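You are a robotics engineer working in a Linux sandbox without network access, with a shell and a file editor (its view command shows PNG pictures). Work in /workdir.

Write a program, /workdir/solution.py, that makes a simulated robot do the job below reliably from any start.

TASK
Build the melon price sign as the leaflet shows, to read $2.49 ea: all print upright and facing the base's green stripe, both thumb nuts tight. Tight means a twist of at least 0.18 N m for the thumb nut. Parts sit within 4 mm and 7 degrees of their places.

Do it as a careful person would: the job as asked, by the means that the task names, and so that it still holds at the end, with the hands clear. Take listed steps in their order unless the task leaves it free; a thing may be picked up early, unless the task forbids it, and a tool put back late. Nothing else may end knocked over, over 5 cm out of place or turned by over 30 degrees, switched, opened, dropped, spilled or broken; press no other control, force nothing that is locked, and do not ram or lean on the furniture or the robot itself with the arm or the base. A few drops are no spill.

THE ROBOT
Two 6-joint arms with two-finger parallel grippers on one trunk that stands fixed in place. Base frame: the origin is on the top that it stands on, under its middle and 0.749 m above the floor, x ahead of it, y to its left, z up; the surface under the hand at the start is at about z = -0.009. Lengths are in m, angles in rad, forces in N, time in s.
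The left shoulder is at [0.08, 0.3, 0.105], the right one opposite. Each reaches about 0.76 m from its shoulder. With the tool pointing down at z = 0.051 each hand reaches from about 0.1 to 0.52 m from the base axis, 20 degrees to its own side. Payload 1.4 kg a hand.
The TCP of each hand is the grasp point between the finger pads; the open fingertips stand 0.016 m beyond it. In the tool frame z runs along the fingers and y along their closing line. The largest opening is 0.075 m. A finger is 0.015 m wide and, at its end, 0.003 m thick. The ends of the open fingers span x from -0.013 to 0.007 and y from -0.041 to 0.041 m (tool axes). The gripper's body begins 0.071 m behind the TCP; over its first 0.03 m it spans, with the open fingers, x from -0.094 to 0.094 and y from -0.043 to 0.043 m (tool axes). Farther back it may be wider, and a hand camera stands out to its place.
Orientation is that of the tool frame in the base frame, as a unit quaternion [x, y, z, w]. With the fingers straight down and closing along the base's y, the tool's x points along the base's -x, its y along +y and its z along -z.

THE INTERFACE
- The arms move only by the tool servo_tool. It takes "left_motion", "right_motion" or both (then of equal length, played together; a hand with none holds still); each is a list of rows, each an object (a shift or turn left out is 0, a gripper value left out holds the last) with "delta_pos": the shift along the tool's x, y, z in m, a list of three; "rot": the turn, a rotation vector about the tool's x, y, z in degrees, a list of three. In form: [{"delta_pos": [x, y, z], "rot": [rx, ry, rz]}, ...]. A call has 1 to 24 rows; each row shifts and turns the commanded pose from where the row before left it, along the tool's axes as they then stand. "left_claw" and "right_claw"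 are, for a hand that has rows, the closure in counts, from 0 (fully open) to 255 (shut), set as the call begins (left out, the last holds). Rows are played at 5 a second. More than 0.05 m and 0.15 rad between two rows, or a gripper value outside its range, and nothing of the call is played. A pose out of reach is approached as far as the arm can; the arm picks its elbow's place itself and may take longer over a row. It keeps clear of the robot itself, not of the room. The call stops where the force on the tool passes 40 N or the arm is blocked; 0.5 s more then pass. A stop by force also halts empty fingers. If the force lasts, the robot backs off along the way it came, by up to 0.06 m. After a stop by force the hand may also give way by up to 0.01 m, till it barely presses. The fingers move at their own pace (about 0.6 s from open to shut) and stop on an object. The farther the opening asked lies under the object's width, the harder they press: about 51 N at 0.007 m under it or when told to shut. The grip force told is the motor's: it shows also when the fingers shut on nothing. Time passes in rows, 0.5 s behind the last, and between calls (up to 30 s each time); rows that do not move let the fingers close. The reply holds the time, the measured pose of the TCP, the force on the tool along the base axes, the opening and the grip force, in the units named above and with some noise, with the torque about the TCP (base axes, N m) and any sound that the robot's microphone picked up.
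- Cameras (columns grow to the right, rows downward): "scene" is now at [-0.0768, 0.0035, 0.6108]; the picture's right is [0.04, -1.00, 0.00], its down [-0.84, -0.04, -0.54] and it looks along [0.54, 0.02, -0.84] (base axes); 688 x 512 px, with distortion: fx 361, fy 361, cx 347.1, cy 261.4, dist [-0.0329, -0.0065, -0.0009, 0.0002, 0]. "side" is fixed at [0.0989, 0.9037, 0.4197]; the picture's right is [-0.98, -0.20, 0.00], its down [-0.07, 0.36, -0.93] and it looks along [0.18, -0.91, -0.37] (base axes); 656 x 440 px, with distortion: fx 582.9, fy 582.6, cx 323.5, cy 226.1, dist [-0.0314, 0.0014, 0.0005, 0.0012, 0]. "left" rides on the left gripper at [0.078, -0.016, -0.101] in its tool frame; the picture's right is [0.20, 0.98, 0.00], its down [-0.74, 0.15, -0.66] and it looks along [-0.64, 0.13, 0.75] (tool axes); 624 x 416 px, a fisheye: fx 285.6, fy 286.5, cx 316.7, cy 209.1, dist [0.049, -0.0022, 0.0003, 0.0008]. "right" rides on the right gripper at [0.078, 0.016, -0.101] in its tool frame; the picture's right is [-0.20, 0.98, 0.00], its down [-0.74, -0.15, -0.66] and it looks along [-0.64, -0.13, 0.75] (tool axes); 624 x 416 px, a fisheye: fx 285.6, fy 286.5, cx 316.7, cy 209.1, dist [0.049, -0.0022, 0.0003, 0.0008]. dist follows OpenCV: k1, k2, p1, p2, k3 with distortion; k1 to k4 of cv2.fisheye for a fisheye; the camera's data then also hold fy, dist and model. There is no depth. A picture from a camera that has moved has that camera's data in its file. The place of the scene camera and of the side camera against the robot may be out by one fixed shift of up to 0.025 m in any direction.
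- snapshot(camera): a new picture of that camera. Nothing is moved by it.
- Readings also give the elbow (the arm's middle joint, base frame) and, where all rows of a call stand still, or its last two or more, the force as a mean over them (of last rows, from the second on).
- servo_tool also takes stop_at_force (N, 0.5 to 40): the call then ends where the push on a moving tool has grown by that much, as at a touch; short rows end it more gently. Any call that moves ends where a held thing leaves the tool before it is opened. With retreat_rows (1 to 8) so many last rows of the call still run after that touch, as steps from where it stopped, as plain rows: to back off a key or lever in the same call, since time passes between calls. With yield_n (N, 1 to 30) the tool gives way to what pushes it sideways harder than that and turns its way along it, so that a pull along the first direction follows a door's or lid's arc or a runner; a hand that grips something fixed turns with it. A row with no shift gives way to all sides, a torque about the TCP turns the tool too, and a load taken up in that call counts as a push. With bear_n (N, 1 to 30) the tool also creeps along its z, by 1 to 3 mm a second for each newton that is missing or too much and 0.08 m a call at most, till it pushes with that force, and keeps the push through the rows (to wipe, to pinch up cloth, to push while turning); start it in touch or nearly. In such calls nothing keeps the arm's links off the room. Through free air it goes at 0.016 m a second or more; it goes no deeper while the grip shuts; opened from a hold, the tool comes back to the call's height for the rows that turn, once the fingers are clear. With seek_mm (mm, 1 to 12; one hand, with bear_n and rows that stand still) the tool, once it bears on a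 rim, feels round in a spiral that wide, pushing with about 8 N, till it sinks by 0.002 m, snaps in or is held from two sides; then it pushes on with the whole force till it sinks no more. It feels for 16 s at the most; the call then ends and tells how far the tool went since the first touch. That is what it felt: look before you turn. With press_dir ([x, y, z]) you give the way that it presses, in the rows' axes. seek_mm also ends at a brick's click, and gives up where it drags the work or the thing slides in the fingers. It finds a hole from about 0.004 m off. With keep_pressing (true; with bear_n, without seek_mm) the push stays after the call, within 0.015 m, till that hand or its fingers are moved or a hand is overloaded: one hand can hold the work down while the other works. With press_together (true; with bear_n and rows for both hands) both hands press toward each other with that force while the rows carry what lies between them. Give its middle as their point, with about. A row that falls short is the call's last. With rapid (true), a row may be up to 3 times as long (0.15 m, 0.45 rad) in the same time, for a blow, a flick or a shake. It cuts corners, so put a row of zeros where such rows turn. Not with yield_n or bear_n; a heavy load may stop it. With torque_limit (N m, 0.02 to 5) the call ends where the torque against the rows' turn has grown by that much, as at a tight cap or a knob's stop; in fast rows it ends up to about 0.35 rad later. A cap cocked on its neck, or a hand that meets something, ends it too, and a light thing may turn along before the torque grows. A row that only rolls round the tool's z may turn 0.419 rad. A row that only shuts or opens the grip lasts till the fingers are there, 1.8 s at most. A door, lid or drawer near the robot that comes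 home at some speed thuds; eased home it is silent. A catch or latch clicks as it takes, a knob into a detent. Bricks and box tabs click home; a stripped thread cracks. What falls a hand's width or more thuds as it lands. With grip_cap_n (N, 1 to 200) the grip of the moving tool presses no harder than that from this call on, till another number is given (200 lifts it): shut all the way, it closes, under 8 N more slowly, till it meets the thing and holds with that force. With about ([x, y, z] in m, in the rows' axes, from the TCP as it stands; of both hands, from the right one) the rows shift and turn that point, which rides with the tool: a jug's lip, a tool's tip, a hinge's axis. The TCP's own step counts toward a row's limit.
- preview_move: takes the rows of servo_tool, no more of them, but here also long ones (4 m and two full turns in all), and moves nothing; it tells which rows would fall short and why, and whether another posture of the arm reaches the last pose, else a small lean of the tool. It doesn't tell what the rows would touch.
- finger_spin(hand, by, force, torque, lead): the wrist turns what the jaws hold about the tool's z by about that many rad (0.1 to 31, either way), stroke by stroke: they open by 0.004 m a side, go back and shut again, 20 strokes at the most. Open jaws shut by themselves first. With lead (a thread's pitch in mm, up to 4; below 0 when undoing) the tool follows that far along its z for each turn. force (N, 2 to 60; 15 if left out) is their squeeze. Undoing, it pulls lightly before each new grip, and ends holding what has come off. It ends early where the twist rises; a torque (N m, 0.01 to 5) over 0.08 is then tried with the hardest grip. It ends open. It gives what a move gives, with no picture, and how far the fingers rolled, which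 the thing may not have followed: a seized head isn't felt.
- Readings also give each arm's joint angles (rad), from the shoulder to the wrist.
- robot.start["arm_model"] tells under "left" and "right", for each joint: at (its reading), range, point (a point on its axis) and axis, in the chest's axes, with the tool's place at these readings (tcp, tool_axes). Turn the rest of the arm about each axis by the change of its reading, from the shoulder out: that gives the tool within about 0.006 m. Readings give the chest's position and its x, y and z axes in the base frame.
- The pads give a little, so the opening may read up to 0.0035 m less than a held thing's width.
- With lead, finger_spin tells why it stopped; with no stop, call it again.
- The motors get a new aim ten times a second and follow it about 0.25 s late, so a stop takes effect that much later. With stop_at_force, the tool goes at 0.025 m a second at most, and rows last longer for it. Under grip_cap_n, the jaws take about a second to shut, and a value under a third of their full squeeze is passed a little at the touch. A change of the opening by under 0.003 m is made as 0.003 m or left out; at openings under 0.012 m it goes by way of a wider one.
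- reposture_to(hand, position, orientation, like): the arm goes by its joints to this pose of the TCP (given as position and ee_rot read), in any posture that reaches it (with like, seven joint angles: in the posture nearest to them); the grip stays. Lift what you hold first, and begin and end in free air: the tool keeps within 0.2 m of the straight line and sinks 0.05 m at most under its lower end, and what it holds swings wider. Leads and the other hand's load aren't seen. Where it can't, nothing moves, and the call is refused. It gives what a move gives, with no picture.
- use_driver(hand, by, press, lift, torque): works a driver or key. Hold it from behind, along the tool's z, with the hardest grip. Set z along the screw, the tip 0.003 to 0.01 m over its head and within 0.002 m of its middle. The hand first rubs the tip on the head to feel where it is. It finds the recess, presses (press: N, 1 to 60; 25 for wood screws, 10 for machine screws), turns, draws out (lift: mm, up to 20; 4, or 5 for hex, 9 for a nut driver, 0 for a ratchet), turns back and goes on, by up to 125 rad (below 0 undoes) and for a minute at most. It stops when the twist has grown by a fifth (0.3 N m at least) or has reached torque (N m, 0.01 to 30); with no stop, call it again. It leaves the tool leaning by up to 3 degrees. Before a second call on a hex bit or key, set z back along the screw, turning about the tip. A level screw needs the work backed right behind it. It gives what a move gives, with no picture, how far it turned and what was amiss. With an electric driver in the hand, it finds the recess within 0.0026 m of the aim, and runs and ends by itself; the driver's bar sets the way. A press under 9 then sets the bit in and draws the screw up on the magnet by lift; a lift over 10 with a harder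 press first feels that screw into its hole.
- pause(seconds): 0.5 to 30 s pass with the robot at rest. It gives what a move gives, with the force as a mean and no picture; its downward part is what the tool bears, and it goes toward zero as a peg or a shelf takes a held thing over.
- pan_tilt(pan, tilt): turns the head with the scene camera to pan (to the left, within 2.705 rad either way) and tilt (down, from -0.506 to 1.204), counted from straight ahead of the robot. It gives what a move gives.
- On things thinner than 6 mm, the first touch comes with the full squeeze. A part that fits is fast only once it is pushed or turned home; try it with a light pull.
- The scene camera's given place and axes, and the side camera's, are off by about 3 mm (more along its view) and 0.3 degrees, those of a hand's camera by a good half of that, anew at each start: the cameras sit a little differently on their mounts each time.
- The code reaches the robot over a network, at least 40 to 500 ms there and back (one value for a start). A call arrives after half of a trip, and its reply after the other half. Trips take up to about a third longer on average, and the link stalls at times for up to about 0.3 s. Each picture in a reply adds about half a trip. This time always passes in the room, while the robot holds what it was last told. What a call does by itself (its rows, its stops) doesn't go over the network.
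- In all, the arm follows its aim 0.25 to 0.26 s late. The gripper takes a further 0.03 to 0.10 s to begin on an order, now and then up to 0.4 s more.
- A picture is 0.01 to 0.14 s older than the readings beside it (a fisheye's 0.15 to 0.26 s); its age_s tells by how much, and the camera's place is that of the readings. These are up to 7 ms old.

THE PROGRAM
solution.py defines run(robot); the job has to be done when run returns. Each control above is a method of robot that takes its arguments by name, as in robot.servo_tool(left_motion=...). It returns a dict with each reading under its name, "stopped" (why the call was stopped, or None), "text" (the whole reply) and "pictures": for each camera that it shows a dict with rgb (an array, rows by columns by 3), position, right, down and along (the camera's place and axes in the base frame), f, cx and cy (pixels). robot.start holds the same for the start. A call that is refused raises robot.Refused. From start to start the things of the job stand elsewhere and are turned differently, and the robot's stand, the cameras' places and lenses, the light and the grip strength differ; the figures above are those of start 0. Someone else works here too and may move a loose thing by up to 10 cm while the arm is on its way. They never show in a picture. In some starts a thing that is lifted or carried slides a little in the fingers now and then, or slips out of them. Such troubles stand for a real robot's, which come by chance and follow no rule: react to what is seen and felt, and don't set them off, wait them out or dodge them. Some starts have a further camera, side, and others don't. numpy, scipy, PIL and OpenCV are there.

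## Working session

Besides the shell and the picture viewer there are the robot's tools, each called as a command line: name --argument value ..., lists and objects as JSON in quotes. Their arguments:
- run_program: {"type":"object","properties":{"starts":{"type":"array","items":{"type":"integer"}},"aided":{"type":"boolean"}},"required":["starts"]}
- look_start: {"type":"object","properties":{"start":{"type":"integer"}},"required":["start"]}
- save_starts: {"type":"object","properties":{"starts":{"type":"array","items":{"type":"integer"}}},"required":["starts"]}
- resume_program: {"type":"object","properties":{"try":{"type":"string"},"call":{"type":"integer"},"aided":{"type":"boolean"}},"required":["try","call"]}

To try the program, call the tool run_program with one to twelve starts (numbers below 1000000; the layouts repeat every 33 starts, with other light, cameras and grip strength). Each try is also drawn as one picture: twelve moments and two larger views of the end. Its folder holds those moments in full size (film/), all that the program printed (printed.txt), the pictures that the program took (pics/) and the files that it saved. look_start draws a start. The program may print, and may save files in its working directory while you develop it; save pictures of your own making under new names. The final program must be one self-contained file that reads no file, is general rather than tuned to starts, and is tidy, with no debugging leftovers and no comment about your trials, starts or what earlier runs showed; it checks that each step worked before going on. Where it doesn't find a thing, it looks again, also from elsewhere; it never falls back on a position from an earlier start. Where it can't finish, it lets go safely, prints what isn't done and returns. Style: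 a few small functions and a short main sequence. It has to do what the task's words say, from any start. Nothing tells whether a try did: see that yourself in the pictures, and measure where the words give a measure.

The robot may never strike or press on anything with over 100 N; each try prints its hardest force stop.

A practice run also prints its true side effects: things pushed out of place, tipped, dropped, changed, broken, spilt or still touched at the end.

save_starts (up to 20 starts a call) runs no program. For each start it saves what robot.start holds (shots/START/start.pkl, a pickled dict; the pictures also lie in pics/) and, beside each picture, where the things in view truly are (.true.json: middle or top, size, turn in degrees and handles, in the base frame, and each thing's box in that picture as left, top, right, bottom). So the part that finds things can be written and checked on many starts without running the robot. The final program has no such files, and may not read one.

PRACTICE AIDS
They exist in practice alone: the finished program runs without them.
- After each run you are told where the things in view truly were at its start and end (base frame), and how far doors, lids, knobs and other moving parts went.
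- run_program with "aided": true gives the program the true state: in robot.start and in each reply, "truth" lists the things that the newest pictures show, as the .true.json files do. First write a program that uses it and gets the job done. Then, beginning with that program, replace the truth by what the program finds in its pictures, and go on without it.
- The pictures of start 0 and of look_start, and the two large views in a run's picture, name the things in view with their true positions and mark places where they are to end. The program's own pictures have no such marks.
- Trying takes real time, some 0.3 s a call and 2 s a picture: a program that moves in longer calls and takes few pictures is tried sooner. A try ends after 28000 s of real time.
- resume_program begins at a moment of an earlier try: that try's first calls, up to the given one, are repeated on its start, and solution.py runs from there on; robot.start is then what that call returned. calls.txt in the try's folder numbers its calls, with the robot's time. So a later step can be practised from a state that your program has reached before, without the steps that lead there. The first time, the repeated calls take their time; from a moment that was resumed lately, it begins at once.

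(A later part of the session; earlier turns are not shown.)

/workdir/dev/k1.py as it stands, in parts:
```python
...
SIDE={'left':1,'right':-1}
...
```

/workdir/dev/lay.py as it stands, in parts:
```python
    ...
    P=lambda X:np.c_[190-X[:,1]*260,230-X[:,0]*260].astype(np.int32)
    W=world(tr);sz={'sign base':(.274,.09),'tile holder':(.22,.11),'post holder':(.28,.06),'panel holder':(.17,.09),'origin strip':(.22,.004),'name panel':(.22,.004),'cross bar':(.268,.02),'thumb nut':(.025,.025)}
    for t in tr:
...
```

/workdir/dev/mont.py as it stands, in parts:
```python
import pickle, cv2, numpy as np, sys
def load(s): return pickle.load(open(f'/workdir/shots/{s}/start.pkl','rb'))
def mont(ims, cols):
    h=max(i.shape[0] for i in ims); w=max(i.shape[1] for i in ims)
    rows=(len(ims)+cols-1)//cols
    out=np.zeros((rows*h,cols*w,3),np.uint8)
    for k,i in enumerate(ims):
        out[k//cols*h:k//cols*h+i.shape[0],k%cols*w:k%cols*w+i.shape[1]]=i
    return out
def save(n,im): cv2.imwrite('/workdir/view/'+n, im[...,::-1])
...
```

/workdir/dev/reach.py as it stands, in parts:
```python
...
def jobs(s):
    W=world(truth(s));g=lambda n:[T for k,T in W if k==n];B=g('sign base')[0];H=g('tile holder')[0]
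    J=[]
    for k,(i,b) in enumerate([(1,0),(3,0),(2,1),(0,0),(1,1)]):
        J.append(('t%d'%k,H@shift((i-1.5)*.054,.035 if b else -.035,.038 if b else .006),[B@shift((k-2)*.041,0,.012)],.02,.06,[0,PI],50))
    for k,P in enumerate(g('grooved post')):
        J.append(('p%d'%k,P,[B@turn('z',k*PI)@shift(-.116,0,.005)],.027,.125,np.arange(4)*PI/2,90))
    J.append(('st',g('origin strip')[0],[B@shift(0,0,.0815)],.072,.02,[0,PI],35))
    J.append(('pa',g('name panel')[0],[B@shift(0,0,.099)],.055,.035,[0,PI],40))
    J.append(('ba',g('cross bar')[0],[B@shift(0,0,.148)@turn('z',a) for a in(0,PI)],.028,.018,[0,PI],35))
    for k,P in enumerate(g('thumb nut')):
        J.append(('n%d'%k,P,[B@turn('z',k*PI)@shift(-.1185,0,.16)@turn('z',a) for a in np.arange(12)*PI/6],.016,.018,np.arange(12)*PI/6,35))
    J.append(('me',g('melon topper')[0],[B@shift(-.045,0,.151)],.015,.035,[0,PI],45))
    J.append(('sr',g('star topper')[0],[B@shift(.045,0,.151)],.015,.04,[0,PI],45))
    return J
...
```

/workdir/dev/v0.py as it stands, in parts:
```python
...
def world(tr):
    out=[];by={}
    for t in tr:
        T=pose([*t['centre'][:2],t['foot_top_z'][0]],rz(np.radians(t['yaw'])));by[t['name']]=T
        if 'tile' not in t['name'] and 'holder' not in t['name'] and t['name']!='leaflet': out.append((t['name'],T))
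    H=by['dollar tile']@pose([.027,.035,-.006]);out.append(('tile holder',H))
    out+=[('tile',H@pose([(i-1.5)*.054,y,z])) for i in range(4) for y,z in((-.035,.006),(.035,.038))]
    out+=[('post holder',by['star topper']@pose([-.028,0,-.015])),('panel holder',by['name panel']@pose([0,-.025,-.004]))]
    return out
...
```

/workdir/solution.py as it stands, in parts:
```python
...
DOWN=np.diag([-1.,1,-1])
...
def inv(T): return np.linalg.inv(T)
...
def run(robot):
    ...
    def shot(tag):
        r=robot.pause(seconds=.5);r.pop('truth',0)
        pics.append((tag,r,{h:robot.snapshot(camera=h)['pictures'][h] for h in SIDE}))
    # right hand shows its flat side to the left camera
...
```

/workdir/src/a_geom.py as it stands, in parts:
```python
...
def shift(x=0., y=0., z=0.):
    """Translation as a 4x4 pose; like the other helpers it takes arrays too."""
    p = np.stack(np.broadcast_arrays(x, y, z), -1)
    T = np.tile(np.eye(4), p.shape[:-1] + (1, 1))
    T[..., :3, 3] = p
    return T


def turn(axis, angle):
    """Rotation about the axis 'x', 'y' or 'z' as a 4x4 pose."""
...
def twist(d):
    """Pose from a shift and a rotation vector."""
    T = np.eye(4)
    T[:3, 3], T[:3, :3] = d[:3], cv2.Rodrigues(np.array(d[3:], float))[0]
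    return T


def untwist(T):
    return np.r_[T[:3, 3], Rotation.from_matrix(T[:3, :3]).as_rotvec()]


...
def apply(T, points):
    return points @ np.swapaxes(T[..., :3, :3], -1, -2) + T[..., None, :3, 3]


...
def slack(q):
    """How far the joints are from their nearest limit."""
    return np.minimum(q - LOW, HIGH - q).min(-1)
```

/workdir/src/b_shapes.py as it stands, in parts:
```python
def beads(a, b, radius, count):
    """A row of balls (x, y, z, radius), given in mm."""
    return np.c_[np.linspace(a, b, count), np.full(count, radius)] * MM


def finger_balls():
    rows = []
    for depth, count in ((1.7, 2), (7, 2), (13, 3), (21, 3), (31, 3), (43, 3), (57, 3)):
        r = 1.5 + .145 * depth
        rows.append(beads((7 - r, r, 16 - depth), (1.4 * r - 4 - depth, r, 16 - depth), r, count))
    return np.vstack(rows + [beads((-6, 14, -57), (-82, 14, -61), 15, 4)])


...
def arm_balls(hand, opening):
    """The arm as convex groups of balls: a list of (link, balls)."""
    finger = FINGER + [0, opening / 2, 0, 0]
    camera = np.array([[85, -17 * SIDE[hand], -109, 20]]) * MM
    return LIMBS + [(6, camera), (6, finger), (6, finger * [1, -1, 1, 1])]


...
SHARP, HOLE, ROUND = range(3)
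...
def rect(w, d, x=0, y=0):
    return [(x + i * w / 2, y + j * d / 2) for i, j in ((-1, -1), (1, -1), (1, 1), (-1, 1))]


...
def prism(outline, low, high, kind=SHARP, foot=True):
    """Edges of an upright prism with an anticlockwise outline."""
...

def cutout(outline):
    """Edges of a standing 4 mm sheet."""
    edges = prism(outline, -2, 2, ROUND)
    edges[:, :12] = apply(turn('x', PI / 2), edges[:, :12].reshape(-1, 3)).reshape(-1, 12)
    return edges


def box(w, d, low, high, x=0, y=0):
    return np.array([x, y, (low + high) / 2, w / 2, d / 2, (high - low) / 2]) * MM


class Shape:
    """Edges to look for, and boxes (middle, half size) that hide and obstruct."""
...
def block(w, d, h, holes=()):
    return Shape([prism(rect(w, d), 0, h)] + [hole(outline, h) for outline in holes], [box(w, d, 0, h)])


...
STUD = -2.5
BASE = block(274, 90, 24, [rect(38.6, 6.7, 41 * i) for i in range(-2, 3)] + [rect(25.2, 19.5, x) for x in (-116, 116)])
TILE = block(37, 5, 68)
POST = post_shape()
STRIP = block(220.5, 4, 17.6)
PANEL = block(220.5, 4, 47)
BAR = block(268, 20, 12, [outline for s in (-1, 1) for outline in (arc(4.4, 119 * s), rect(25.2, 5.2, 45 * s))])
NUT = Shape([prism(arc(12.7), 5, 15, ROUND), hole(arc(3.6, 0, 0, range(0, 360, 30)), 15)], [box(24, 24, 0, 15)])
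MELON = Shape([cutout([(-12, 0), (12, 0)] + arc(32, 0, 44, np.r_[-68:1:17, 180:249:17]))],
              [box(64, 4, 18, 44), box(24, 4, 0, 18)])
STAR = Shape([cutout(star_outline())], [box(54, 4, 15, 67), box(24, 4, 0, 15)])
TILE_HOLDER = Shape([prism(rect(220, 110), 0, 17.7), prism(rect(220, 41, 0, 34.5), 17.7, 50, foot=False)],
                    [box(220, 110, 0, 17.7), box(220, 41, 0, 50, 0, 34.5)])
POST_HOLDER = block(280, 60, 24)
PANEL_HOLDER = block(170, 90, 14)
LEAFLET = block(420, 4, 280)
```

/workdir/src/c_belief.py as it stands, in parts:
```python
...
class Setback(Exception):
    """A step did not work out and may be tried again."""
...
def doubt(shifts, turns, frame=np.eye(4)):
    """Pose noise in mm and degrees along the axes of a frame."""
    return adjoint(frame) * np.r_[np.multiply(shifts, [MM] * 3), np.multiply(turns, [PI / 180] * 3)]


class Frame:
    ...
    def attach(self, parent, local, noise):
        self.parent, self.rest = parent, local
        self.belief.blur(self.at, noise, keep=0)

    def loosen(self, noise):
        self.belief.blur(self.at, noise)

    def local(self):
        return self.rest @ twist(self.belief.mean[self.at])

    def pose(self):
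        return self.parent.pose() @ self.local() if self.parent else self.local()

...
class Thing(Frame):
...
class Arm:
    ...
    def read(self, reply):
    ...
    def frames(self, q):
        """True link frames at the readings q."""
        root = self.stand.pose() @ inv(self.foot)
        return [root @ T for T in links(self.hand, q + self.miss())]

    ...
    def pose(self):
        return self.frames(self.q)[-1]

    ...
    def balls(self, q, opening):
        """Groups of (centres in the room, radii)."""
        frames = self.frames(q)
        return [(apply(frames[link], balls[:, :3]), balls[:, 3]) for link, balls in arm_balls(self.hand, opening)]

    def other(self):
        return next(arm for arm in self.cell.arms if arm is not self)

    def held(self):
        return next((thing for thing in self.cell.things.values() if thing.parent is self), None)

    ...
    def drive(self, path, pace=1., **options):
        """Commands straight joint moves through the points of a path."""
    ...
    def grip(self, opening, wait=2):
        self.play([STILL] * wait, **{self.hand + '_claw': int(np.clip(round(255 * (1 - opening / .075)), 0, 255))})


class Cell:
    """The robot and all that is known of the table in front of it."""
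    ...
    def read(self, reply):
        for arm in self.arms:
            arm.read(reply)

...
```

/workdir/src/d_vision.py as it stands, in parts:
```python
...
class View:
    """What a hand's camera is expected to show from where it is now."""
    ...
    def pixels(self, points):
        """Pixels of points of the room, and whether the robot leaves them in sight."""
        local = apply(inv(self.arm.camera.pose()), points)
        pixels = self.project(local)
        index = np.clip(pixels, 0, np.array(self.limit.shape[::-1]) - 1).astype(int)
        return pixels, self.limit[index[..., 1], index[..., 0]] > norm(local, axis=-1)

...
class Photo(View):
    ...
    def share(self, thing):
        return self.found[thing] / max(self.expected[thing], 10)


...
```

View /workdir/view/g.png

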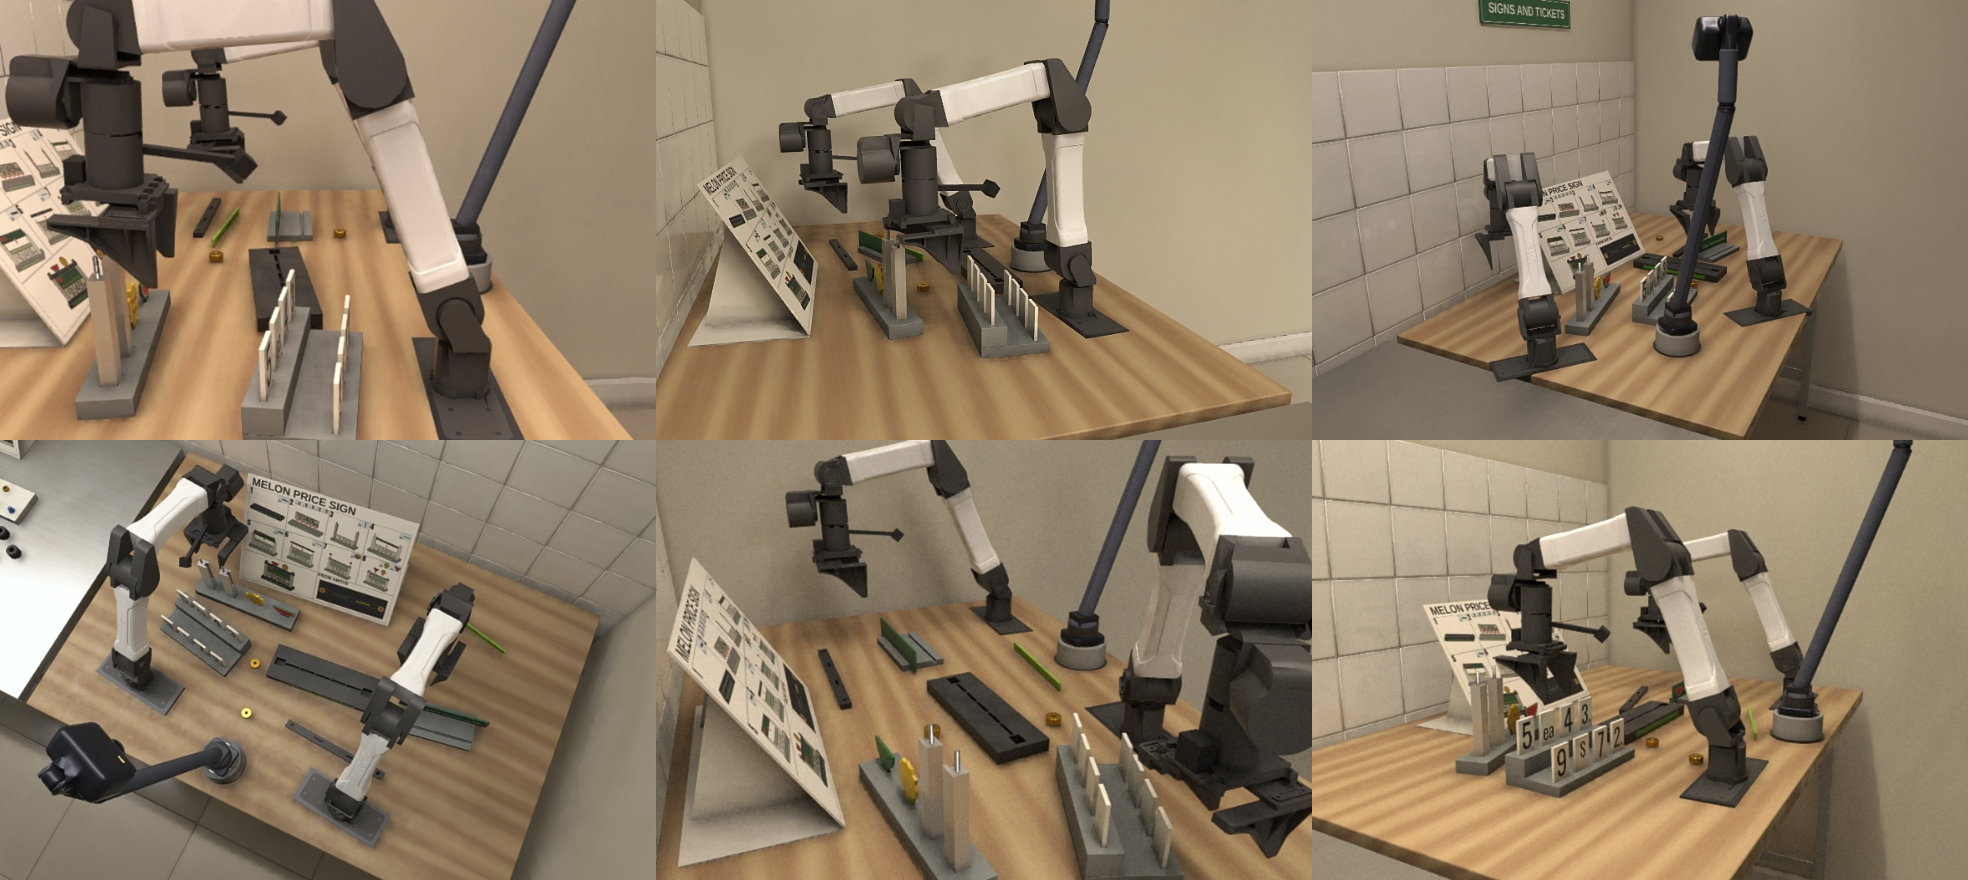

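```bash
cd /workdir; cat > dev/lib.py <<'E'
import os; os.environ['OMP_NUM_THREADS']='1'; os.environ['OPENBLAS_NUM_THREADS']='1'
import sys,glob,pickle,json,time; sys.path.insert(0,'/workdir/dev')
from mont import load,truth,mont,save,crop
for _f in sorted(glob.glob('/workdir/src/*.py')): exec(compile(open(_f).read(),_f,'exec'))
np.set_printoptions(precision=2,suppress=True,linewidth=170)
cv2.setNumThreads(1)
class Fake:
    class Refused(Exception): pass
    def __init__(s,n): s.start=load(n) if isinstance(n,int) else n
E
cat > dev/cov.py <<'E'
from lib import *
cell=Cell(Fake(8));PARK=np.array([0,-.55,1.45,1.48,0,0])
x,y=np.meshgrid(np.arange(.85,-.05,-.004),np.arange(.8,-.9,-.004),indexing='ij');X=np.stack([x,y,0*x],-1)
tot=0;ims=[]
for arm in cell.arms:
    s=SIDE[arm.hand];arm.other().q=PARK+[-s*.6,0,0,0,0,0]
    for pan,roll in((-1.05,-1),(-.4,-1),(.25,-1),(.25,0),(-.5,0),(.25,1),(.9,1)):
        arm.q=np.array([s*pan,-.3,1.45,1.48,-.15*s*roll,1.57*s*roll]);t=time.time();v=View(arm);t=time.time()-t
        C=arm.camera.pose()[:3,3];ok=v.pixels(X)[1]&(norm(X-C,axis=-1)<.65);tot=tot+ok;print(C,arm.pose()[:3,3],min((c[:,2]-r).min() for c,r in arm.balls(arm.q,.075)[3:]),t)
        ims.append(cv2.cvtColor((ok*200+30).astype(np.uint8),8))
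im=cv2.cvtColor((np.minimum(tot,4)*60).astype(np.uint8),8);im[(abs(x-.03)<.002)|(abs(x-.73)<.002)|(abs(y+.78)<.002)|(abs(y-.552)<.002)]=(255,0,0);ims.append(im)
m=cell.robot.start['pictures']['right']['rgb'].copy();m[v.limit<1,0]=200;ims.append(cv2.resize(m,(338,225)))
save('g.png',mont(ims,4))
E
cd dev; python3 cov.py
```

```text
[0.26 0.2  0.4 ] [0.24 0.11 0.31] 0.2761912808746551 0.005932331085205078
[0.28 0.35 0.4 ] [0.32 0.26 0.31] 0.27714438437487793 0.0032737255096435547
[0.2  0.47 0.4 ] [0.28 0.43 0.31] 0.27665489273748145 0.003074169158935547
[0.16 0.31 0.33] [0.27 0.36 0.28] 0.26473135159737765 0.0022423267364501953
[0.14 0.24 0.33] [0.25 0.2  0.28] 0.26411267307069225 0.002603292465209961
[0.3  0.23 0.42] [0.32 0.3  0.31] 0.27683826829768676 0.002460479736328125
[0.29 0.39 0.42] [0.27 0.46 0.31] 0.276184342276335 0.0021665096282958984
[ 0.26 -0.2   0.4 ] [ 0.24 -0.11  0.31] 0.27618367906324526 0.003414630889892578
[ 0.28 -0.35  0.4 ] [ 0.32 -0.26  0.31] 0.27713726364383656 0.0031425952911376953
[ 0.2  -0.47  0.4 ] [ 0.28 -0.43  0.31] 0.2766481669468632 0.003296375274658203
[ 0.16 -0.31  0.33] [ 0.27 -0.36  0.28] 0.26472957420847154 0.001964092254638672
[ 0.14 -0.24  0.33] [ 0.25 -0.2   0.28] 0.26414874410900996 0.002820253372192383
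[ 0.3  -0.23  0.42] [ 0.32 -0.3   0.31] 0.27688180665948103 0.0020608901977539062
[ 0.29 -0.39  0.42] [ 0.27 -0.46  0.31] 0.27622768631588696 0.0021817684173583984
```

View /workdir/view/g.png

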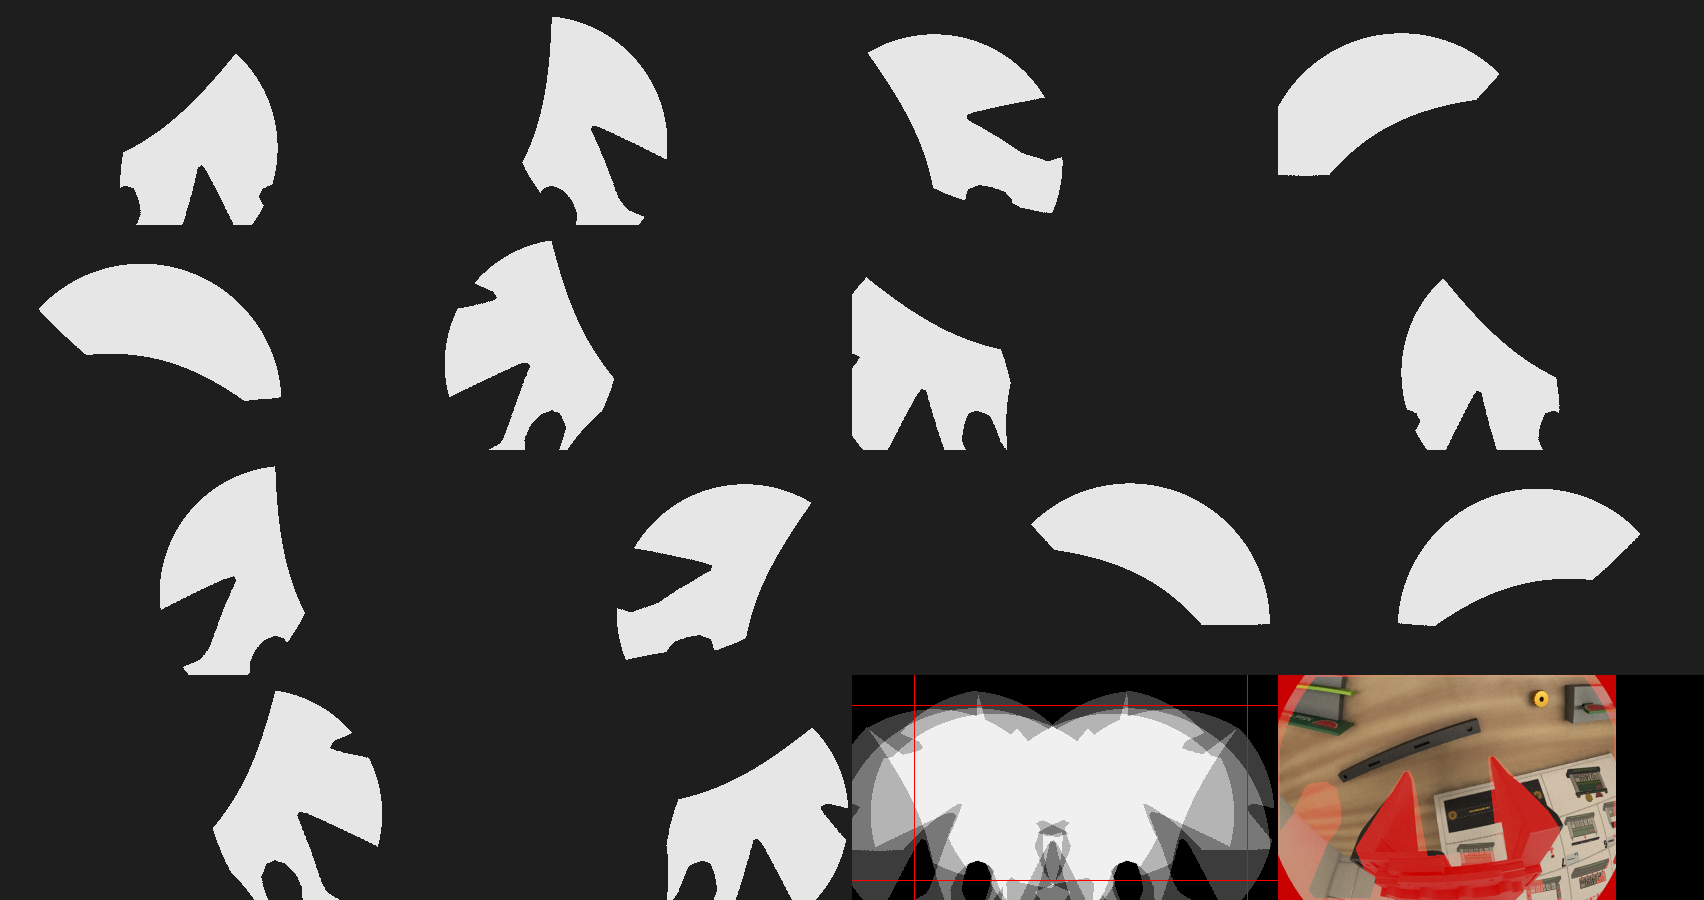

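```bash
cd /workdir; python3 - <<'E'
s=open('src/b_shapes.py').read()
s=s.replace("return np.vstack(rows + [beads((-6, 14, -57), (-82, 14, -61), 15, 4)])","return np.vstack(rows + [beads((-6, 16, -57), (-82, 14, -61), 15, 4), beads((1, 14, -25), (1, 23, -45), 6, 2)])")
s=s.replace("LEAFLET = block(420, 4, 280)\n",'''LEAFLET = Shape([moved(prism(rect(420, 315, 0, 157.5), -1, 0), turn('x', 1.))],
                [box(420, 200 - y, 0, 1.56 * y + 45, 0, 100 + y / 2) for y in range(0, 160, 30)]
                + [box(3000, 100, 0, 1000, 0, 250)])
''')
s=s.replace('''def cutout(outline):
    """Edges of a standing 4 mm sheet."""
    edges = prism(outline, -2, 2, ROUND)
    edges[:, :12] = apply(turn('x', PI / 2), edges[:, :12].reshape(-1, 3)).reshape(-1, 12)
    return edges
''','''def moved(edges, rotation):
    return np.c_[apply(rotation, edges[:, :12].reshape(-1, 3)).reshape(-1, 12), edges[:, 12:]]


def cutout(outline):
    """Edges of a standing 4 mm sheet."""
    return moved(prism(outline, -2, 2, ROUND), turn('x', PI / 2))
''')
open('src/b_shapes.py','w').write(s)
E
cat > src/e_motion.py <<'E'


# ---------------------------------------------------------------- moving without touching

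PARK = np.array([0, -.6, 1.45, 1.48, 0, 0])
MAST = np.vstack([beads((0, 0, 10), (0, 0, 50), 58, 2), beads((-5, 0, 110), (-130, 0, 600), 35, 10)])


class Room:
    """All that an arm must keep clear of. load is the thing in its hand; spared things are left out."""

    def __init__(self, arm, spared=(), alone=False):
        self.arm, self.load, cell = arm, arm.held(), arm.cell
        solids = [(cell.table.pose() @ shift(z=-.1), np.array([2, 2, .1]))]
        solids += [(other.foot, np.array([.04, .1, .002])) for other in cell.arms]
        solids += [s for thing in cell.things.values() if thing not in (self.load, *spared) for s in thing.solids()]
        self.poses, self.halves = inv([T for T, _ in solids]), np.array([half for _, half in solids])
        other = arm.other()
        self.posts = np.vstack([MAST] + [np.c_[c, r] for c, r in other.balls(other.q, other.opening)[:1 if alone else None]])

    def gaps(self, centres, radii):
        """Clearance of each ball from the surroundings."""
        gap = ball_gaps(centres, radii, self.posts[:, :3], self.posts[:, 3])
        points = np.ascontiguousarray(centres.reshape(-1, 3).T)
        for T, half in zip(self.poses, self.halves):
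            outside = np.maximum(np.abs(T[:3, :3] @ points + T[:3, 3:]) - half[:, None], 0)
            gap = np.minimum(gap, np.sqrt((outside ** 2).sum(0)).reshape(gap.shape) - radii)
        return gap

    def check(self, q, opening, loaded=False):
        """Centres and clearances of the arm's balls, for a list of readings q."""
        groups = self.arm.balls(q, opening)
        if loaded and self.load:
            points = self.load.shape.points
            groups.append((apply(self.arm.frames(q)[-1] @ self.load.local(), points), np.full(len(points), .002)))
        (centres, radii), outer = joined(groups[1:]), joined(groups[4:])
        gap = self.gaps(centres, radii)
        own = gap[:, -len(outer[1]):]
        np.minimum(own, ball_gaps(*outer, *joined(groups[:3])) + .005, out=own)
        return centres, gap

    def clearance(self, q, opening, loaded=False):
        return self.check(q, opening, loaded)[1].min(1) if len(q) else np.zeros(0)


def joined(groups):
    return np.concatenate([c for c, _ in groups], -2), np.concatenate([r for _, r in groups])


def ball_gaps(centres, radii, others, other_radii):
    square = ((centres ** 2).sum(-1)[..., None] + (others ** 2).sum(-1)[..., None, :]
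              - 2 * centres @ np.swapaxes(others, -1, -2))
    return (np.sqrt(np.abs(square)) - other_radii).min(-1) - radii


def route(arm, goal):
    """A joint path to the goal that keeps a margin, which may shrink only toward its two ends."""
    room, random = Room(arm), arm.cell.random
    end_centres, end_gaps = room.check(np.array([arm.q, goal]), arm.opening, True)

    def free(a, b):
        for step in (.2, .025):
            centres, gaps = room.check(np.linspace(a, b, int(np.abs(b - a).max() / step) + 3), arm.opening, True)
            away = norm(centres[:, None] - end_centres, axis=-1)
            if (gaps < np.minimum(margin, (.7 * end_gaps - .001 + .15 * away).min(1))).any():
                return False
        return True

    margin = .025
    if free(arm.q, goal):
        return [goal]
    trees = [[[arm.q]], [[goal]]]
    for attempt in range(500):
        margin, boldness = .025 - attempt * 3e-5, min(1, .15 + attempt / 80)
        via = arm.q + np.clip(random.uniform(-.3, 1.3), 0, 1) * (goal - arm.q)
        via[1:5] += random.uniform(0, boldness) * (PARK - via)[1:5]
        via = np.clip(via + random.normal(0, .4 * boldness * random.random(), 6), LOW + .03, HIGH - .03)
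        reached = []
        for tree in trees:
            nearest = sorted(tree, key=lambda path: norm(path[-1] - via))[:3]
            reached.append(next((path + [via] for path in nearest if free(path[-1], via)), None))
            tree += filter(None, reached[-1:])
        if all(reached):
            rest, path = reached[0] + reached[1][-2::-1], []
            while len(rest) > 1:
                rest = rest[next(k for k in range(len(rest) - 1, 0, -1) if k == 1 or free(rest[0], rest[k])):]
                path.append(rest[0])
            return path
    raise Setback(f'no free way for the {arm.hand} arm')


def travel(arm, q):
    arm.drive(route(arm, np.clip(q, LOW, HIGH)))
    arm.bias *= .5


def park(arm):
    if np.abs(arm.q - PARK)[:5].max() > .1:
        travel(arm, np.r_[PARK[:5], arm.q[5] if not arm.held() else 0])


def steer(arm, T, learn=.5, pace=.4):
    """Moves the tool to a pose close by, leading each joint by its friction."""
    goal = arm.joints(T)
    lead = FRICTION * np.clip((goal - arm.q) / .002, -1, 1) + arm.bias
    move = untwist(inv(arm.pose()) @ T)
    between = [arm.joints(arm.pose() @ twist(move * u)) for u in np.linspace(0, 1, int(norm(move[:3]) / .015) + 2)[1:]]
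    arm.drive([np.clip(q + lead, LOW, HIGH) for q in between], pace)
    arm.bias = np.clip(arm.bias + learn * (goal - arm.q), -.02, .02)


def settle(arm, target, tolerance=.001, tries=4):
    """Steers until the tool is at the pose that target() gives."""
    for _ in range(tries):
        error = untwist(inv(arm.pose()) @ target())
        if norm(error[:3]) + .03 * norm(error[3:]) < tolerance:
            break
        steer(arm, target())
E
cat > src/f_plan.py <<'E'


# ---------------------------------------------------------------- choosing grasps

PAD = shift(-.004, 0, .006)
STANDOFF = shift(z=-.04)
SPARE = .018
GRIP_SPOTS = {
    TILE: [(0, 57, 0), (-8, 58, .4), (8, 58, .4), (0, 34, 1), (0, 12, 1)],
    POST: [(0, 125, .2), (0, 95, 0), (0, 60, .2), (0, 25, 1)],
    STRIP: [(0, 13, .5), (-45, 13, 0), (45, 13, 0), (0, 18, 1.5), (-45, 18, 1), (45, 18, 1)],
    PANEL: [(0, 28, .5), (-45, 28, 0), (45, 28, 0), (-45, 40, 1), (45, 40, 1)],
    BAR: [(0, 13, 0), (-50, 13, .5), (50, 13, .5)],
    NUT: [(0, 13, 0), (-3, 13, .3), (3, 13, .3), (0, 4, 1)],
    MELON: [(0, 29, 0), (-20, 35, 1), (20, 35, 1), (0, 10, 1)],
    STAR: [(0, 42, 0), (-15, 42, .7), (15, 42, .7), (0, 55, .3), (0, 12, 1)]}


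def grasps_of(shape):
    """Tool poses in the part's frame, with the gripped width and a cost for each."""
    faces = [(np.eye(4), shape.size[1])]
    faces += [(turn('z', PI / 2), shape.size[0])] * (shape is POST)
    faces += [(turn('z', a), shape.size[0]) for a in np.radians(range(20, 180, 20))] * (shape is NUT)
    found = [(shift(z=z * MM) @ face @ shift(x * MM) @ turn('z', flip) @ turn('y', tilt) @ DOWN @ inv(PAD), width, cost)
             for x, z, cost in GRIP_SPOTS[shape] for face, width in faces for flip in (0, PI)
             for tilt in np.radians(np.r_[-45:46:5, 52.5:100:7.5, -52.5:-100:-7.5, 120:241:20])]
    poses, widths, costs = map(np.array, zip(*found))
    body = np.vstack([balls for link, balls in arm_balls('left', 0)[:-2] if link == 6])
    outside = np.abs(apply(poses, body[:, :3])[:, :, None] - shape.boxes[:, :3]) - shape.boxes[:, 3:]
    fits = (norm(np.maximum(outside, 0), axis=-1).min(-1) - body[:, 3]).min(-1) > .004
    return poses[fits], widths[fits], costs[fits]


def strain(room, stages):
    """Cost of each grasp from joint limits and clearance over stages (tool poses, openings); inf if it can't be."""
    joints = [room.arm.joints(tools) for tools, _ in stages]
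    spare = np.min([slack(q) for q in joints], 0)
    cost = np.where(spare > .035, (np.maximum(.2 - spare, 0) / .1) ** 2, np.inf)
    cost += (np.maximum(np.abs(joints[0][:, 4]) - .8, 0) / .4) ** 2 + (np.maximum(.8 - joints[0][:, 2], 0) / .3) ** 2
    gap = np.full(len(cost), .008)
    for q, (_, openings) in zip(joints, stages):
        for opening in np.unique(openings):
            some = np.isfinite(cost) & (openings == opening) & (gap > .001)
            gap[some] = np.minimum(gap[some], room.clearance(q[some], opening))
    return np.where(gap > .001, cost + ((.008 - gap) / .004) ** 2, np.inf)


def handling_cost(arm, part, T, rise, poses, widths):
    """Cost of each grasp for taking the part from the pose T, or leaving it there, with a straight rise."""
    tools = T @ poses
    stages = [(tools, widths), (tools, widths + SPARE), (tools @ STANDOFF, widths + SPARE),
              (shift(z=rise) @ tools, widths)]
    return strain(Room(arm, [part], alone=True), stages) + np.arccos(np.clip(-tools[:, 2, 2], -1, 1)) ** 2


def meeting_places(cell):
    """Poses between the arms at which a part might change hands."""
    places = shift(*cell.random.uniform([.24, -.08, .2], [.4, .08, .38], (700, 3)).T)
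    places[:, :3, :3] = Rotation.random(700, random_state=1).as_matrix()
    return places


def hand_over_costs(arms, poses, widths, places):
    """Cost of a hand-over between each left and each right grasp, and the joint slack of each at each place."""
    hands, spare = [], []
    for arm, tools, width in zip(arms, poses, widths):
        balls = np.array([np.vstack([b for link, b in arm_balls(arm.hand, w + .004) if link == 6]) for w in width])
        hands.append((apply(tools, balls[..., :3]), balls[0, :, 3] + .25 * np.maximum(-balls[0, :, 2], 0)))
        q = arm.joints(places @ tools[:, None])
        spare.append(np.minimum(slack(q), np.minimum(1.4 - np.abs(q[..., 4]), q[..., 2] - .5)))
    gap = np.array([ball_gaps(*hands[1], centres, hands[0][1]).min(1) for centres in hands[0][0]])
    chances = (spare[0] > .2).astype(float) @ (spare[1] > .2).T
    cost = 5 + (np.maximum(.02 - gap, 0) / .007) ** 2 + 10 / (chances + 1)
    return np.where((gap > .005) & (chances > 3), cost, np.inf), spare


def plan(cell, job):
    """The cheapest chain of (arm, grasp, width) from where the part is to its seat, and which seat."""
    part, (poses, widths, costs) = job.part, grasps_of(job.part.shape)
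    holder = part.parent if part.parent in cell.arms else None
    if holder:
        poses, widths, costs = np.r_[poses, [inv(part.local())]], np.r_[widths, holder.opening], np.r_[costs, 0]
    begin, finish = [], []
    for arm in cell.arms:
        finish.append([handling_cost(arm, part, job.seat() @ turn('z', a), job.depth + .012, poses, widths) + costs
                       for a in job.turns])
        begin.append(np.r_[np.full(len(poses) - 1, np.inf), 0 if arm is holder else np.inf] if holder else
                     handling_cost(arm, part, part.pose(), LIFT, poses, widths) + costs)
    begin, turns, finish = np.array(begin), np.argmin(finish, 1), np.min(finish, 1)
    chain = [np.unravel_index(np.argmin(begin + finish), begin.shape)]
    if (begin + finish).min() > begin.min() + finish.min() + 5:
        chain = chain_of_hands(cell, poses, widths, begin, finish)
    if not np.isfinite(begin[chain[0]] + finish[chain[-1]]):
        raise Setback(f'no grasp for the {part.name}')
    job.turn = job.turns[turns[chain[-1]]]
    return [(cell.arms[side], poses[k], widths[k]) for side, k in chain]


def chain_of_hands(cell, poses, widths, begin, finish):
    """Shortest way over hand-overs; returns a list of (side, grasp number)."""
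    chosen = [np.unique(np.r_[np.argsort(begin[side])[:60], np.argsort(finish[side])[:60],
                              cell.random.choice(len(poses), 90)]) for side in (0, 1)]
    across = hand_over_costs(cell.arms, [poses[k] for k in chosen], [widths[k] for k in chosen], meeting_places(cell))[0]
    nodes = [(side, k) for side in (0, 1) for k in chosen[side]]
    steps, n = np.full((len(nodes),) * 2, np.inf), len(across)
    steps[:n, n:], steps[n:, :n] = across, across.T
    last = to_go = np.array([finish[node] for node in nodes])
    for _ in range(3):
        to_go = np.minimum(to_go, (steps + to_go).min(1))
    chain = [np.argmin([begin[node] for node in nodes] + to_go)]
    while to_go[chain[-1]] < last[chain[-1]]:
        chain.append(np.argmin(steps[chain[-1]] + to_go))
    return [nodes[i] for i in chain]


LIFT = .035
E
cat > src/h_task.py <<'E'


# ---------------------------------------------------------------- taking and handing over

def take_hold(arm, part, grasp, width):
    """From the stand-off: looks, closes in on the part and grips it."""
    for _ in range(2):
        look(arm)
        settle(arm, lambda: part.pose() @ grasp @ STANDOFF, .002)
    steer(arm, part.pose() @ grasp @ shift(z=-.012))
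    look(arm)
    settle(arm, lambda: part.pose() @ grasp)
    arm.grip(0, wait=4)
    if abs(arm.opening - width + .001) > .003:
        arm.grip(width + SPARE)
        steer(arm, arm.pose() @ STANDOFF)
        raise Setback(f'the {part.name} is not between the fingers')
    slip = untwist(inv(arm.pose()) @ part.pose() @ grasp) * [1, 0, 1, 0, 1, 0]
    part.attach(arm, twist(slip) @ inv(grasp), doubt([1, .5, 1], [.7, 1.2, .7], grasp))


def pick(arm, part, grasp, width):
    park(arm.other())
    arm.grip(width + SPARE, wait=1)
    travel(arm, arm.joints(part.pose() @ grasp @ STANDOFF))
    take_hold(arm, part, grasp, width)
    start = arm.pose()
    for rise in (.008, LIFT):
        steer(arm, shift(z=rise) @ start, pace=.15)
    look(arm)


def hand_over(arm, part, grasp, width):
    """The arm takes the part out of the other hand."""
    giver, places = arm.other(), np.vstack([meeting_places(arm.cell) for _ in range(3)])
    hold, openings = places @ inv(part.local()), np.full(len(places), width + SPARE)
    cost = strain(Room(arm, [part], True), [(places @ grasp, openings), (places @ grasp @ STANDOFF, openings)])
    cost += strain(Room(giver, alone=True), [(hold, openings), (hold @ STANDOFF, openings)])
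    places, hold, cost = (a[np.isfinite(cost)] for a in (places, hold, cost))
    if not len(places):
        raise Setback(f'no place to hand over the {part.name}')
    gap = np.minimum(Room(giver, alone=True).clearance(giver.joints(hold), giver.opening, True),
                     Room(arm, [part], True).clearance(arm.joints(places @ grasp @ STANDOFF), width + SPARE))
    cost += (np.maximum(.05 - gap, 0) / .015) ** 2 + .3 * norm(giver.joints(hold) - giver.q, axis=1)
    park(arm)
    travel(giver, giver.joints(hold[np.argmin(cost)]))
    look(giver)
    arm.grip(width + SPARE, wait=1)
    travel(arm, arm.joints(part.pose() @ grasp @ STANDOFF))
    take_hold(arm, part, grasp, width)
    let_go(giver)
    look(arm)


def let_go(arm):
    arm.grip(arm.opening + SPARE, wait=3)
    steer(arm, arm.pose() @ STANDOFF)


def fetch(cell, job):
    """Gets the part into the hand that can seat it."""
    for _ in range(5):
        chain = plan(cell, job)
        if job.part.parent not in cell.arms:
            pick(chain[0][0], job.part, *chain[0][1:])
        elif len(chain) > 1:
            hand_over(chain[1][0], job.part, *chain[1][1:])
        else:
            return chain[0][0]
    raise Setback(f'no hand can seat the {job.part.name}')


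# ---------------------------------------------------------------- seating

class Job:
    """A part, the thing that takes it, its pose there, and how deep it goes in."""

    def __init__(self, part, host, local, depth, half_length, turns=(0,)):
        self.part, self.host, self.local, self.depth, self.turns = part, host, local, depth, turns
        self.ends, self.turn = np.array([[-half_length, 0, 0], [half_length, 0, 0]]), 0

    def seat(self):
        return self.host.pose() @ self.local

    def offset(self):
        """The part's pose against its seat."""
        return inv(self.seat() @ turn('z', self.turn)) @ self.part.pose()

    def tool(self, offset):
        return self.seat() @ turn('z', self.turn) @ offset @ inv(self.part.local())

    def misses(self):
        return apply(self.offset(), self.ends) - self.ends


def line_up(arm, job, height):
    for attempt in range(8):
        look(arm)
        note('line', job.misses().ravel() * 1000)
        if np.abs(job.misses()[:, :2]).max() < .0004 + .00005 * attempt and abs(job.offset()[2, 3] - height) < .002:
            break
        for _ in range(3):
            steer(arm, job.tool(shift(z=height)))
            if np.abs(job.misses()[:, :2]).max() < .0004:
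                break


def lower(arm, job):
    """Lowers the part till it is held up."""
    lead = .002
    while lead < .007:
        height = job.offset()[2, 3]
        steer(arm, job.tool(shift(z=height - lead)), learn=0)
        note('down', lead * 1000, job.misses().ravel() * 1000, arm.cell.last[arm.hand + '_contact_force'])
        if height - job.offset()[2, 3] < .4 * lead:
            lead += .002
        elif height < job.depth - .004:
            lead = .004
        if height < -.004:
            break


def seat(arm, job):
    park(arm.other())
    travel(arm, arm.joints(job.tool(shift(z=job.depth + .012))))
    job.part.loosen(doubt([.5, 0, .5], [.2, .7, .2], inv(job.part.local())))
    for _ in range(4):
        line_up(arm, job, job.depth + .003)
        lower(arm, job)
        job.part.loosen(doubt([.5, 0, .5], [.2, .7, .2], inv(job.part.local())))
        look(arm)
        note('end', job.misses().ravel() * 1000)
        if job.offset()[2, 3] < .003:
            job.part.attach(job.host, job.local @ turn('z', job.turn), doubt(.5, 1.5))
            let_go(arm)
            look(arm)
            note('sits', untwist(job.offset()) * [1000, 1000, 1000, 57, 57, 57])
            return
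        steer(arm, job.tool(shift(z=job.depth + .004)))
    raise Setback(f'the {job.part.name} does not go in')


def jobs_of(things):
    base, bar = things['base'], things['cross bar']
    jobs = [Job(things[f'tile {sign}'], base, shift(.041 * (i - 2), 0, .012), .012, .018)
            for i, sign in enumerate(['$', '2.', '4', '9', 'ea'])]
    jobs += [Job(things[f'post {i}'], base, turn('z', PI * i) @ shift(.116, 0, .005) @ turn('z', PI), .019, .012) for i in (1, 2)]
    jobs += [Job(things['origin strip'], base, shift(z=.0815), .0665, .11),
             Job(things['name panel'], base, shift(z=.099), .049, .11),
             Job(bar, base, shift(z=.148), .023, .119, (0, PI))]
    jobs += [Job(things[f'nut {i}'], things[f'post {i}'], shift(STUD * MM, 0, .155), .011, 0, np.radians(range(0, 360, 30))) for i in (1, 2)]
    jobs += [Job(things[name], bar, shift(x, 0, .003), .009, .012) for name, x in (('melon topper', -.045), ('star topper', .045))]
    return jobs


SURVEY = [(.25, -1), (-.4, -1), (-1.05, -1), (-.5, 0), (.25, 0), (.9, 1), (.25, 1)]


def raise_arms(cell):
    for arm in cell.arms:
        arm.drive([np.r_[arm.q[0], .1, 1.2, 1.45, 0, 0], PARK])
E
cat > dev/hooks.py <<'E'


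# ---- development hooks
import pickle, time
np.set_printoptions(precision=1, suppress=True, linewidth=200)
LOG = open('log.txt', 'w'); CELL = []; NPIC = [0]; TRUTH = {}
def note(*a):
    print('%4.0f' % (CELL[0].last['time'] if CELL else 0), *[('%.2f' % x if isinstance(x, float) else x) for x in a], file=LOG, flush=True)
_read = Cell.read
def read_(self, reply):
    self.last = reply; CELL[:] = [self]; _read(self, reply)
Cell.read = read_
def freeze(cell):
    names = {id(a): a.hand for a in cell.arms}; names.update({id(t): n for n, t in cell.things.items()}); names[id(cell.table)] = 'table'
    shapes = {id(v): k for k, v in globals().items() if isinstance(v, Shape)}
    return dict(mean=cell.belief.mean.copy(), cov=cell.belief.cov.astype(np.float64), time=cell.last['time'], calls=cell.robot.calls,
        things=[(n, shapes[id(t.shape)], names[id(t.parent)], t.rest, t.at) for n, t in cell.things.items()],
        arms=[{k: getattr(a, k) for k in ('q', 'lash', 'bias', 'aim', 'bend', 'opening')} | dict(mount=a.camera.rest) for a in cell.arms])
class Spy:
    def __init__(s, robot): s.r, s.start, s.Refused, s.calls = robot, robot.start, robot.Refused, 0
    def __getattr__(s, name):
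        def call(**kw):
            r = getattr(s.r, name)(**kw); s.calls += 1
            if r.get('stopped'): note('STOP', r['stopped'])
            for l in r.get('text', '').split('\n'):
                if 'sound' in l or 'heard' in l: note(l)
            if name == 'snapshot':
                NPIC[0] += 1
                for t in r.get('truth', []): TRUTH[t['name']] = t
                ok, png = cv2.imencode('.png', r['pictures'][kw['camera']]['rgb'])
                with open('shots.pkl', 'ab') as f: pickle.dump((kw['camera'], freeze(CELL[0]), r.get('truth')), f)
            return r
        return call
_look = look
def look(arm, *a, **k):
    before = arm.pose(); t = time.process_time(); p = _look(arm, *a, **k)
    note('  pic', NPIC[0], arm.hand[0], untwist(inv(before) @ arm.pose())[:3] * 1000, ' '.join('%s:%d/%d' % (x.name.replace(' ', '')[-7:], p.found[x], p.expected[x]) for x in p.expected if p.expected[x] > 9 and (p.share(x) < .5 or x.parent in arm.cell.arms or x.name == 'base')))
    return p
_plan = plan
def plan(cell, job):
    t = time.process_time(); c = _plan(cell, job)
    note('PLAN', job.part.name, 'call', cell.robot.calls, [(a.hand, (G @ PAD)[[0, 2], 3].round(3).tolist(), round(np.degrees(np.arctan2(G[2, 0], -G[2, 2])))) for a, G, w in c], time.process_time() - t)
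    return c
def from_truth(cell):
    by = collections.defaultdict(list)
    for t in cell.robot.start['truth']: by[t['name']].append(shift(*t['centre'][:2]) @ turn('z', np.radians(t['yaw'])))
    flat = doubt([6, 6, 0], [0, 0, 1.5])
    add = lambda n, s, T: Thing(cell, n, s, cell.table, T, flat)
    add('base', BASE, by['sign base'][0]); add('cross bar', BAR, by['cross bar'][0])
    for i in (1, 2): add(f'nut {i}', NUT, by['thumb nut'][i - 1])
    h = add('tile holder', TILE_HOLDER, by['dollar tile'][0] @ shift(.027, .035))
    for i, n in enumerate('9 $ 7 2. 5 ea 4 3.'.split()):
        Thing(cell, 'tile ' + n, TILE, h, shift((i % 4 - 1.5) * .054, *((-.035, .006) if i < 4 else (.035, .038))), doubt(.3, .5))
    h = add('post holder', POST_HOLDER, by['star topper'][0] @ shift(-.028))
    for n, s, x, z in (('post 1', POST, -.102, .005), ('post 2', POST, -.042, .005), ('star topper', STAR, .028, .015), ('melon topper', MELON, .11, .015)):
        Thing(cell, n, s, h, shift(x, 0, z), doubt(.4, .3))
    h = add('panel holder', PANEL_HOLDER, by['name panel'][0] @ shift(0, -.025))
    Thing(cell, 'name panel', PANEL, h, shift(0, .025, .004), doubt(.4, .3))
    S = by['origin strip'][0]
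    if norm((inv(h.local()) @ S)[:2, 3] - [0, -.025]) < .006: Thing(cell, 'origin strip', STRIP, h, shift(0, -.025, .008), doubt(.4, .3))
    else: add('origin strip', STRIP, S)
def dev_survey(cell):
    from_truth(cell); raise_arms(cell)
    for arm in cell.arms:
        s = SIDE[arm.hand]
        for pan, roll in SURVEY:
            arm.drive([np.array([s * pan, -.3, 1.45, 1.48, -.15 * s * roll, 1.57 * s * roll])]); look(arm)
        arm.drive([PARK])
    t = TRUTH.get('leaflet'); note(t)
    if t: Thing(cell, 'leaflet', LEAFLET, cell.table, shift(*t['centre'][:2]) @ turn('z', np.radians(t['yaw'])) @ shift(0, -.096), doubt([10, 10, 0], [0, 0, 2]))
def begin(robot):
    st = {k: v for k, v in robot.start.items()}; pickle.dump(st, open('start.pkl', 'wb'))
    cell = Cell(Spy(robot)); cell.read(robot.start); return cell
E
cat > dev/m1.py <<'E'
def run(robot):
    cell = begin(robot); dev_survey(cell)
    for job in jobs_of(cell.things)[:2]:
        seat(fetch(cell, job), job)
E
cat > mk.sh <<'E'
cat /workdir/src/*.py /workdir/dev/hooks.py /workdir/dev/$1.py > /workdir/solution.py
E
sh mk.sh m1; python3 -c "import ast;ast.parse(open('solution.py').read())"; python3 -V
```

```text
Python 3.13.15
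```

run_program --starts '[20]' --aided true

```text
start 20: the program crashed; ended at 289 s after 324 calls; force stops 0; side effects: sign two is still touched; picture: runs/011_start20/film.png
truly, at the start (base frame, m): sign base middle [0.293, -0.047, 0.005], turned -104.0 degrees; nine tile middle [0.196, 0.352, 0.033], turned -77.0 degrees; dollar tile middle [0.208, 0.299, 0.033], turned -77.0 degrees; two tile middle [0.232, 0.194, 0.033], turned -77.0 degrees; each tile middle [0.276, 0.315, 0.065], turned -77.0 degrees; four tile middle [0.288, 0.262, 0.065], turned -77.0 degrees; grooved post middle [0.445, 0.318, 0.081], turned -88.0 degrees; grooved post middle [0.447, 0.258, 0.081], turned -88.0 degrees; origin strip middle [0.449, -0.247, 0.002], turned 104.0 degrees; name panel middle [0.259, -0.404, 0.021], turned -108.0 degrees; cross bar middle [0.364, -0.41, -0.001], turned -95.0 degrees; melon topper middle [0.451, 0.106, 0.03], turned -88.0 degrees; star topper middle [0.449, 0.188, 0.042], turned -88.0 degrees; thumb nut middle [0.158, 0.043, 0.001], turned -63.0 degrees; thumb nut middle [0.149, -0.102, 0.001], turned -176.0 degrees; three tile middle [0.3, 0.209, 0.065], turned -77.0 degrees
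truly, at the end (base frame, m): sign base middle [0.293, -0.047, 0.005], turned -104.0 degrees; nine tile middle [0.196, 0.352, 0.033], turned -77.0 degrees; dollar tile middle [0.315, 0.032, 0.039], turned -104.0 degrees; two tile middle [0.3, -0.003, 0.051], turned -103.0 degrees; each tile middle [0.276, 0.315, 0.065], turned -77.0 degrees; four tile middle [0.288, 0.262, 0.065], turned -77.0 degrees; grooved post middle [0.445, 0.318, 0.081], turned -88.0 degrees; grooved post middle [0.447, 0.258, 0.081], turned -88.0 degrees; origin strip middle [0.449, -0.247, 0.002], turned 104.0 degrees; name panel middle [0.259, -0.404, 0.021], turned -108.0 degrees; cross bar middle [0.364, -0.41, -0.001], turned -95.0 degrees; melon topper middle [0.451, 0.106, 0.03], turned -88.0 degrees; star topper middle [0.449, 0.188, 0.042], turned -88.0 degrees; thumb nut middle [0.158, 0.043, 0.001], turned -63.0 degrees; thumb nut middle [0.149, -0.102, 0.001], turned -176.0 degrees; three tile middle [0.3, 0.209, 0.065], turned -77.0 degrees
Traceback (most recent call last):
  File "solution.py", line 1074, in run
    seat(fetch(cell, job), job)
    ~~~~^^^^^^^^^^^^^^^^^^^^^^^
  File "solution.py", line 976, in seat
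    raise Setback(f'the {job.part.name} does not go in')
<run_path>.Setback: the tile 2. does not go in
```

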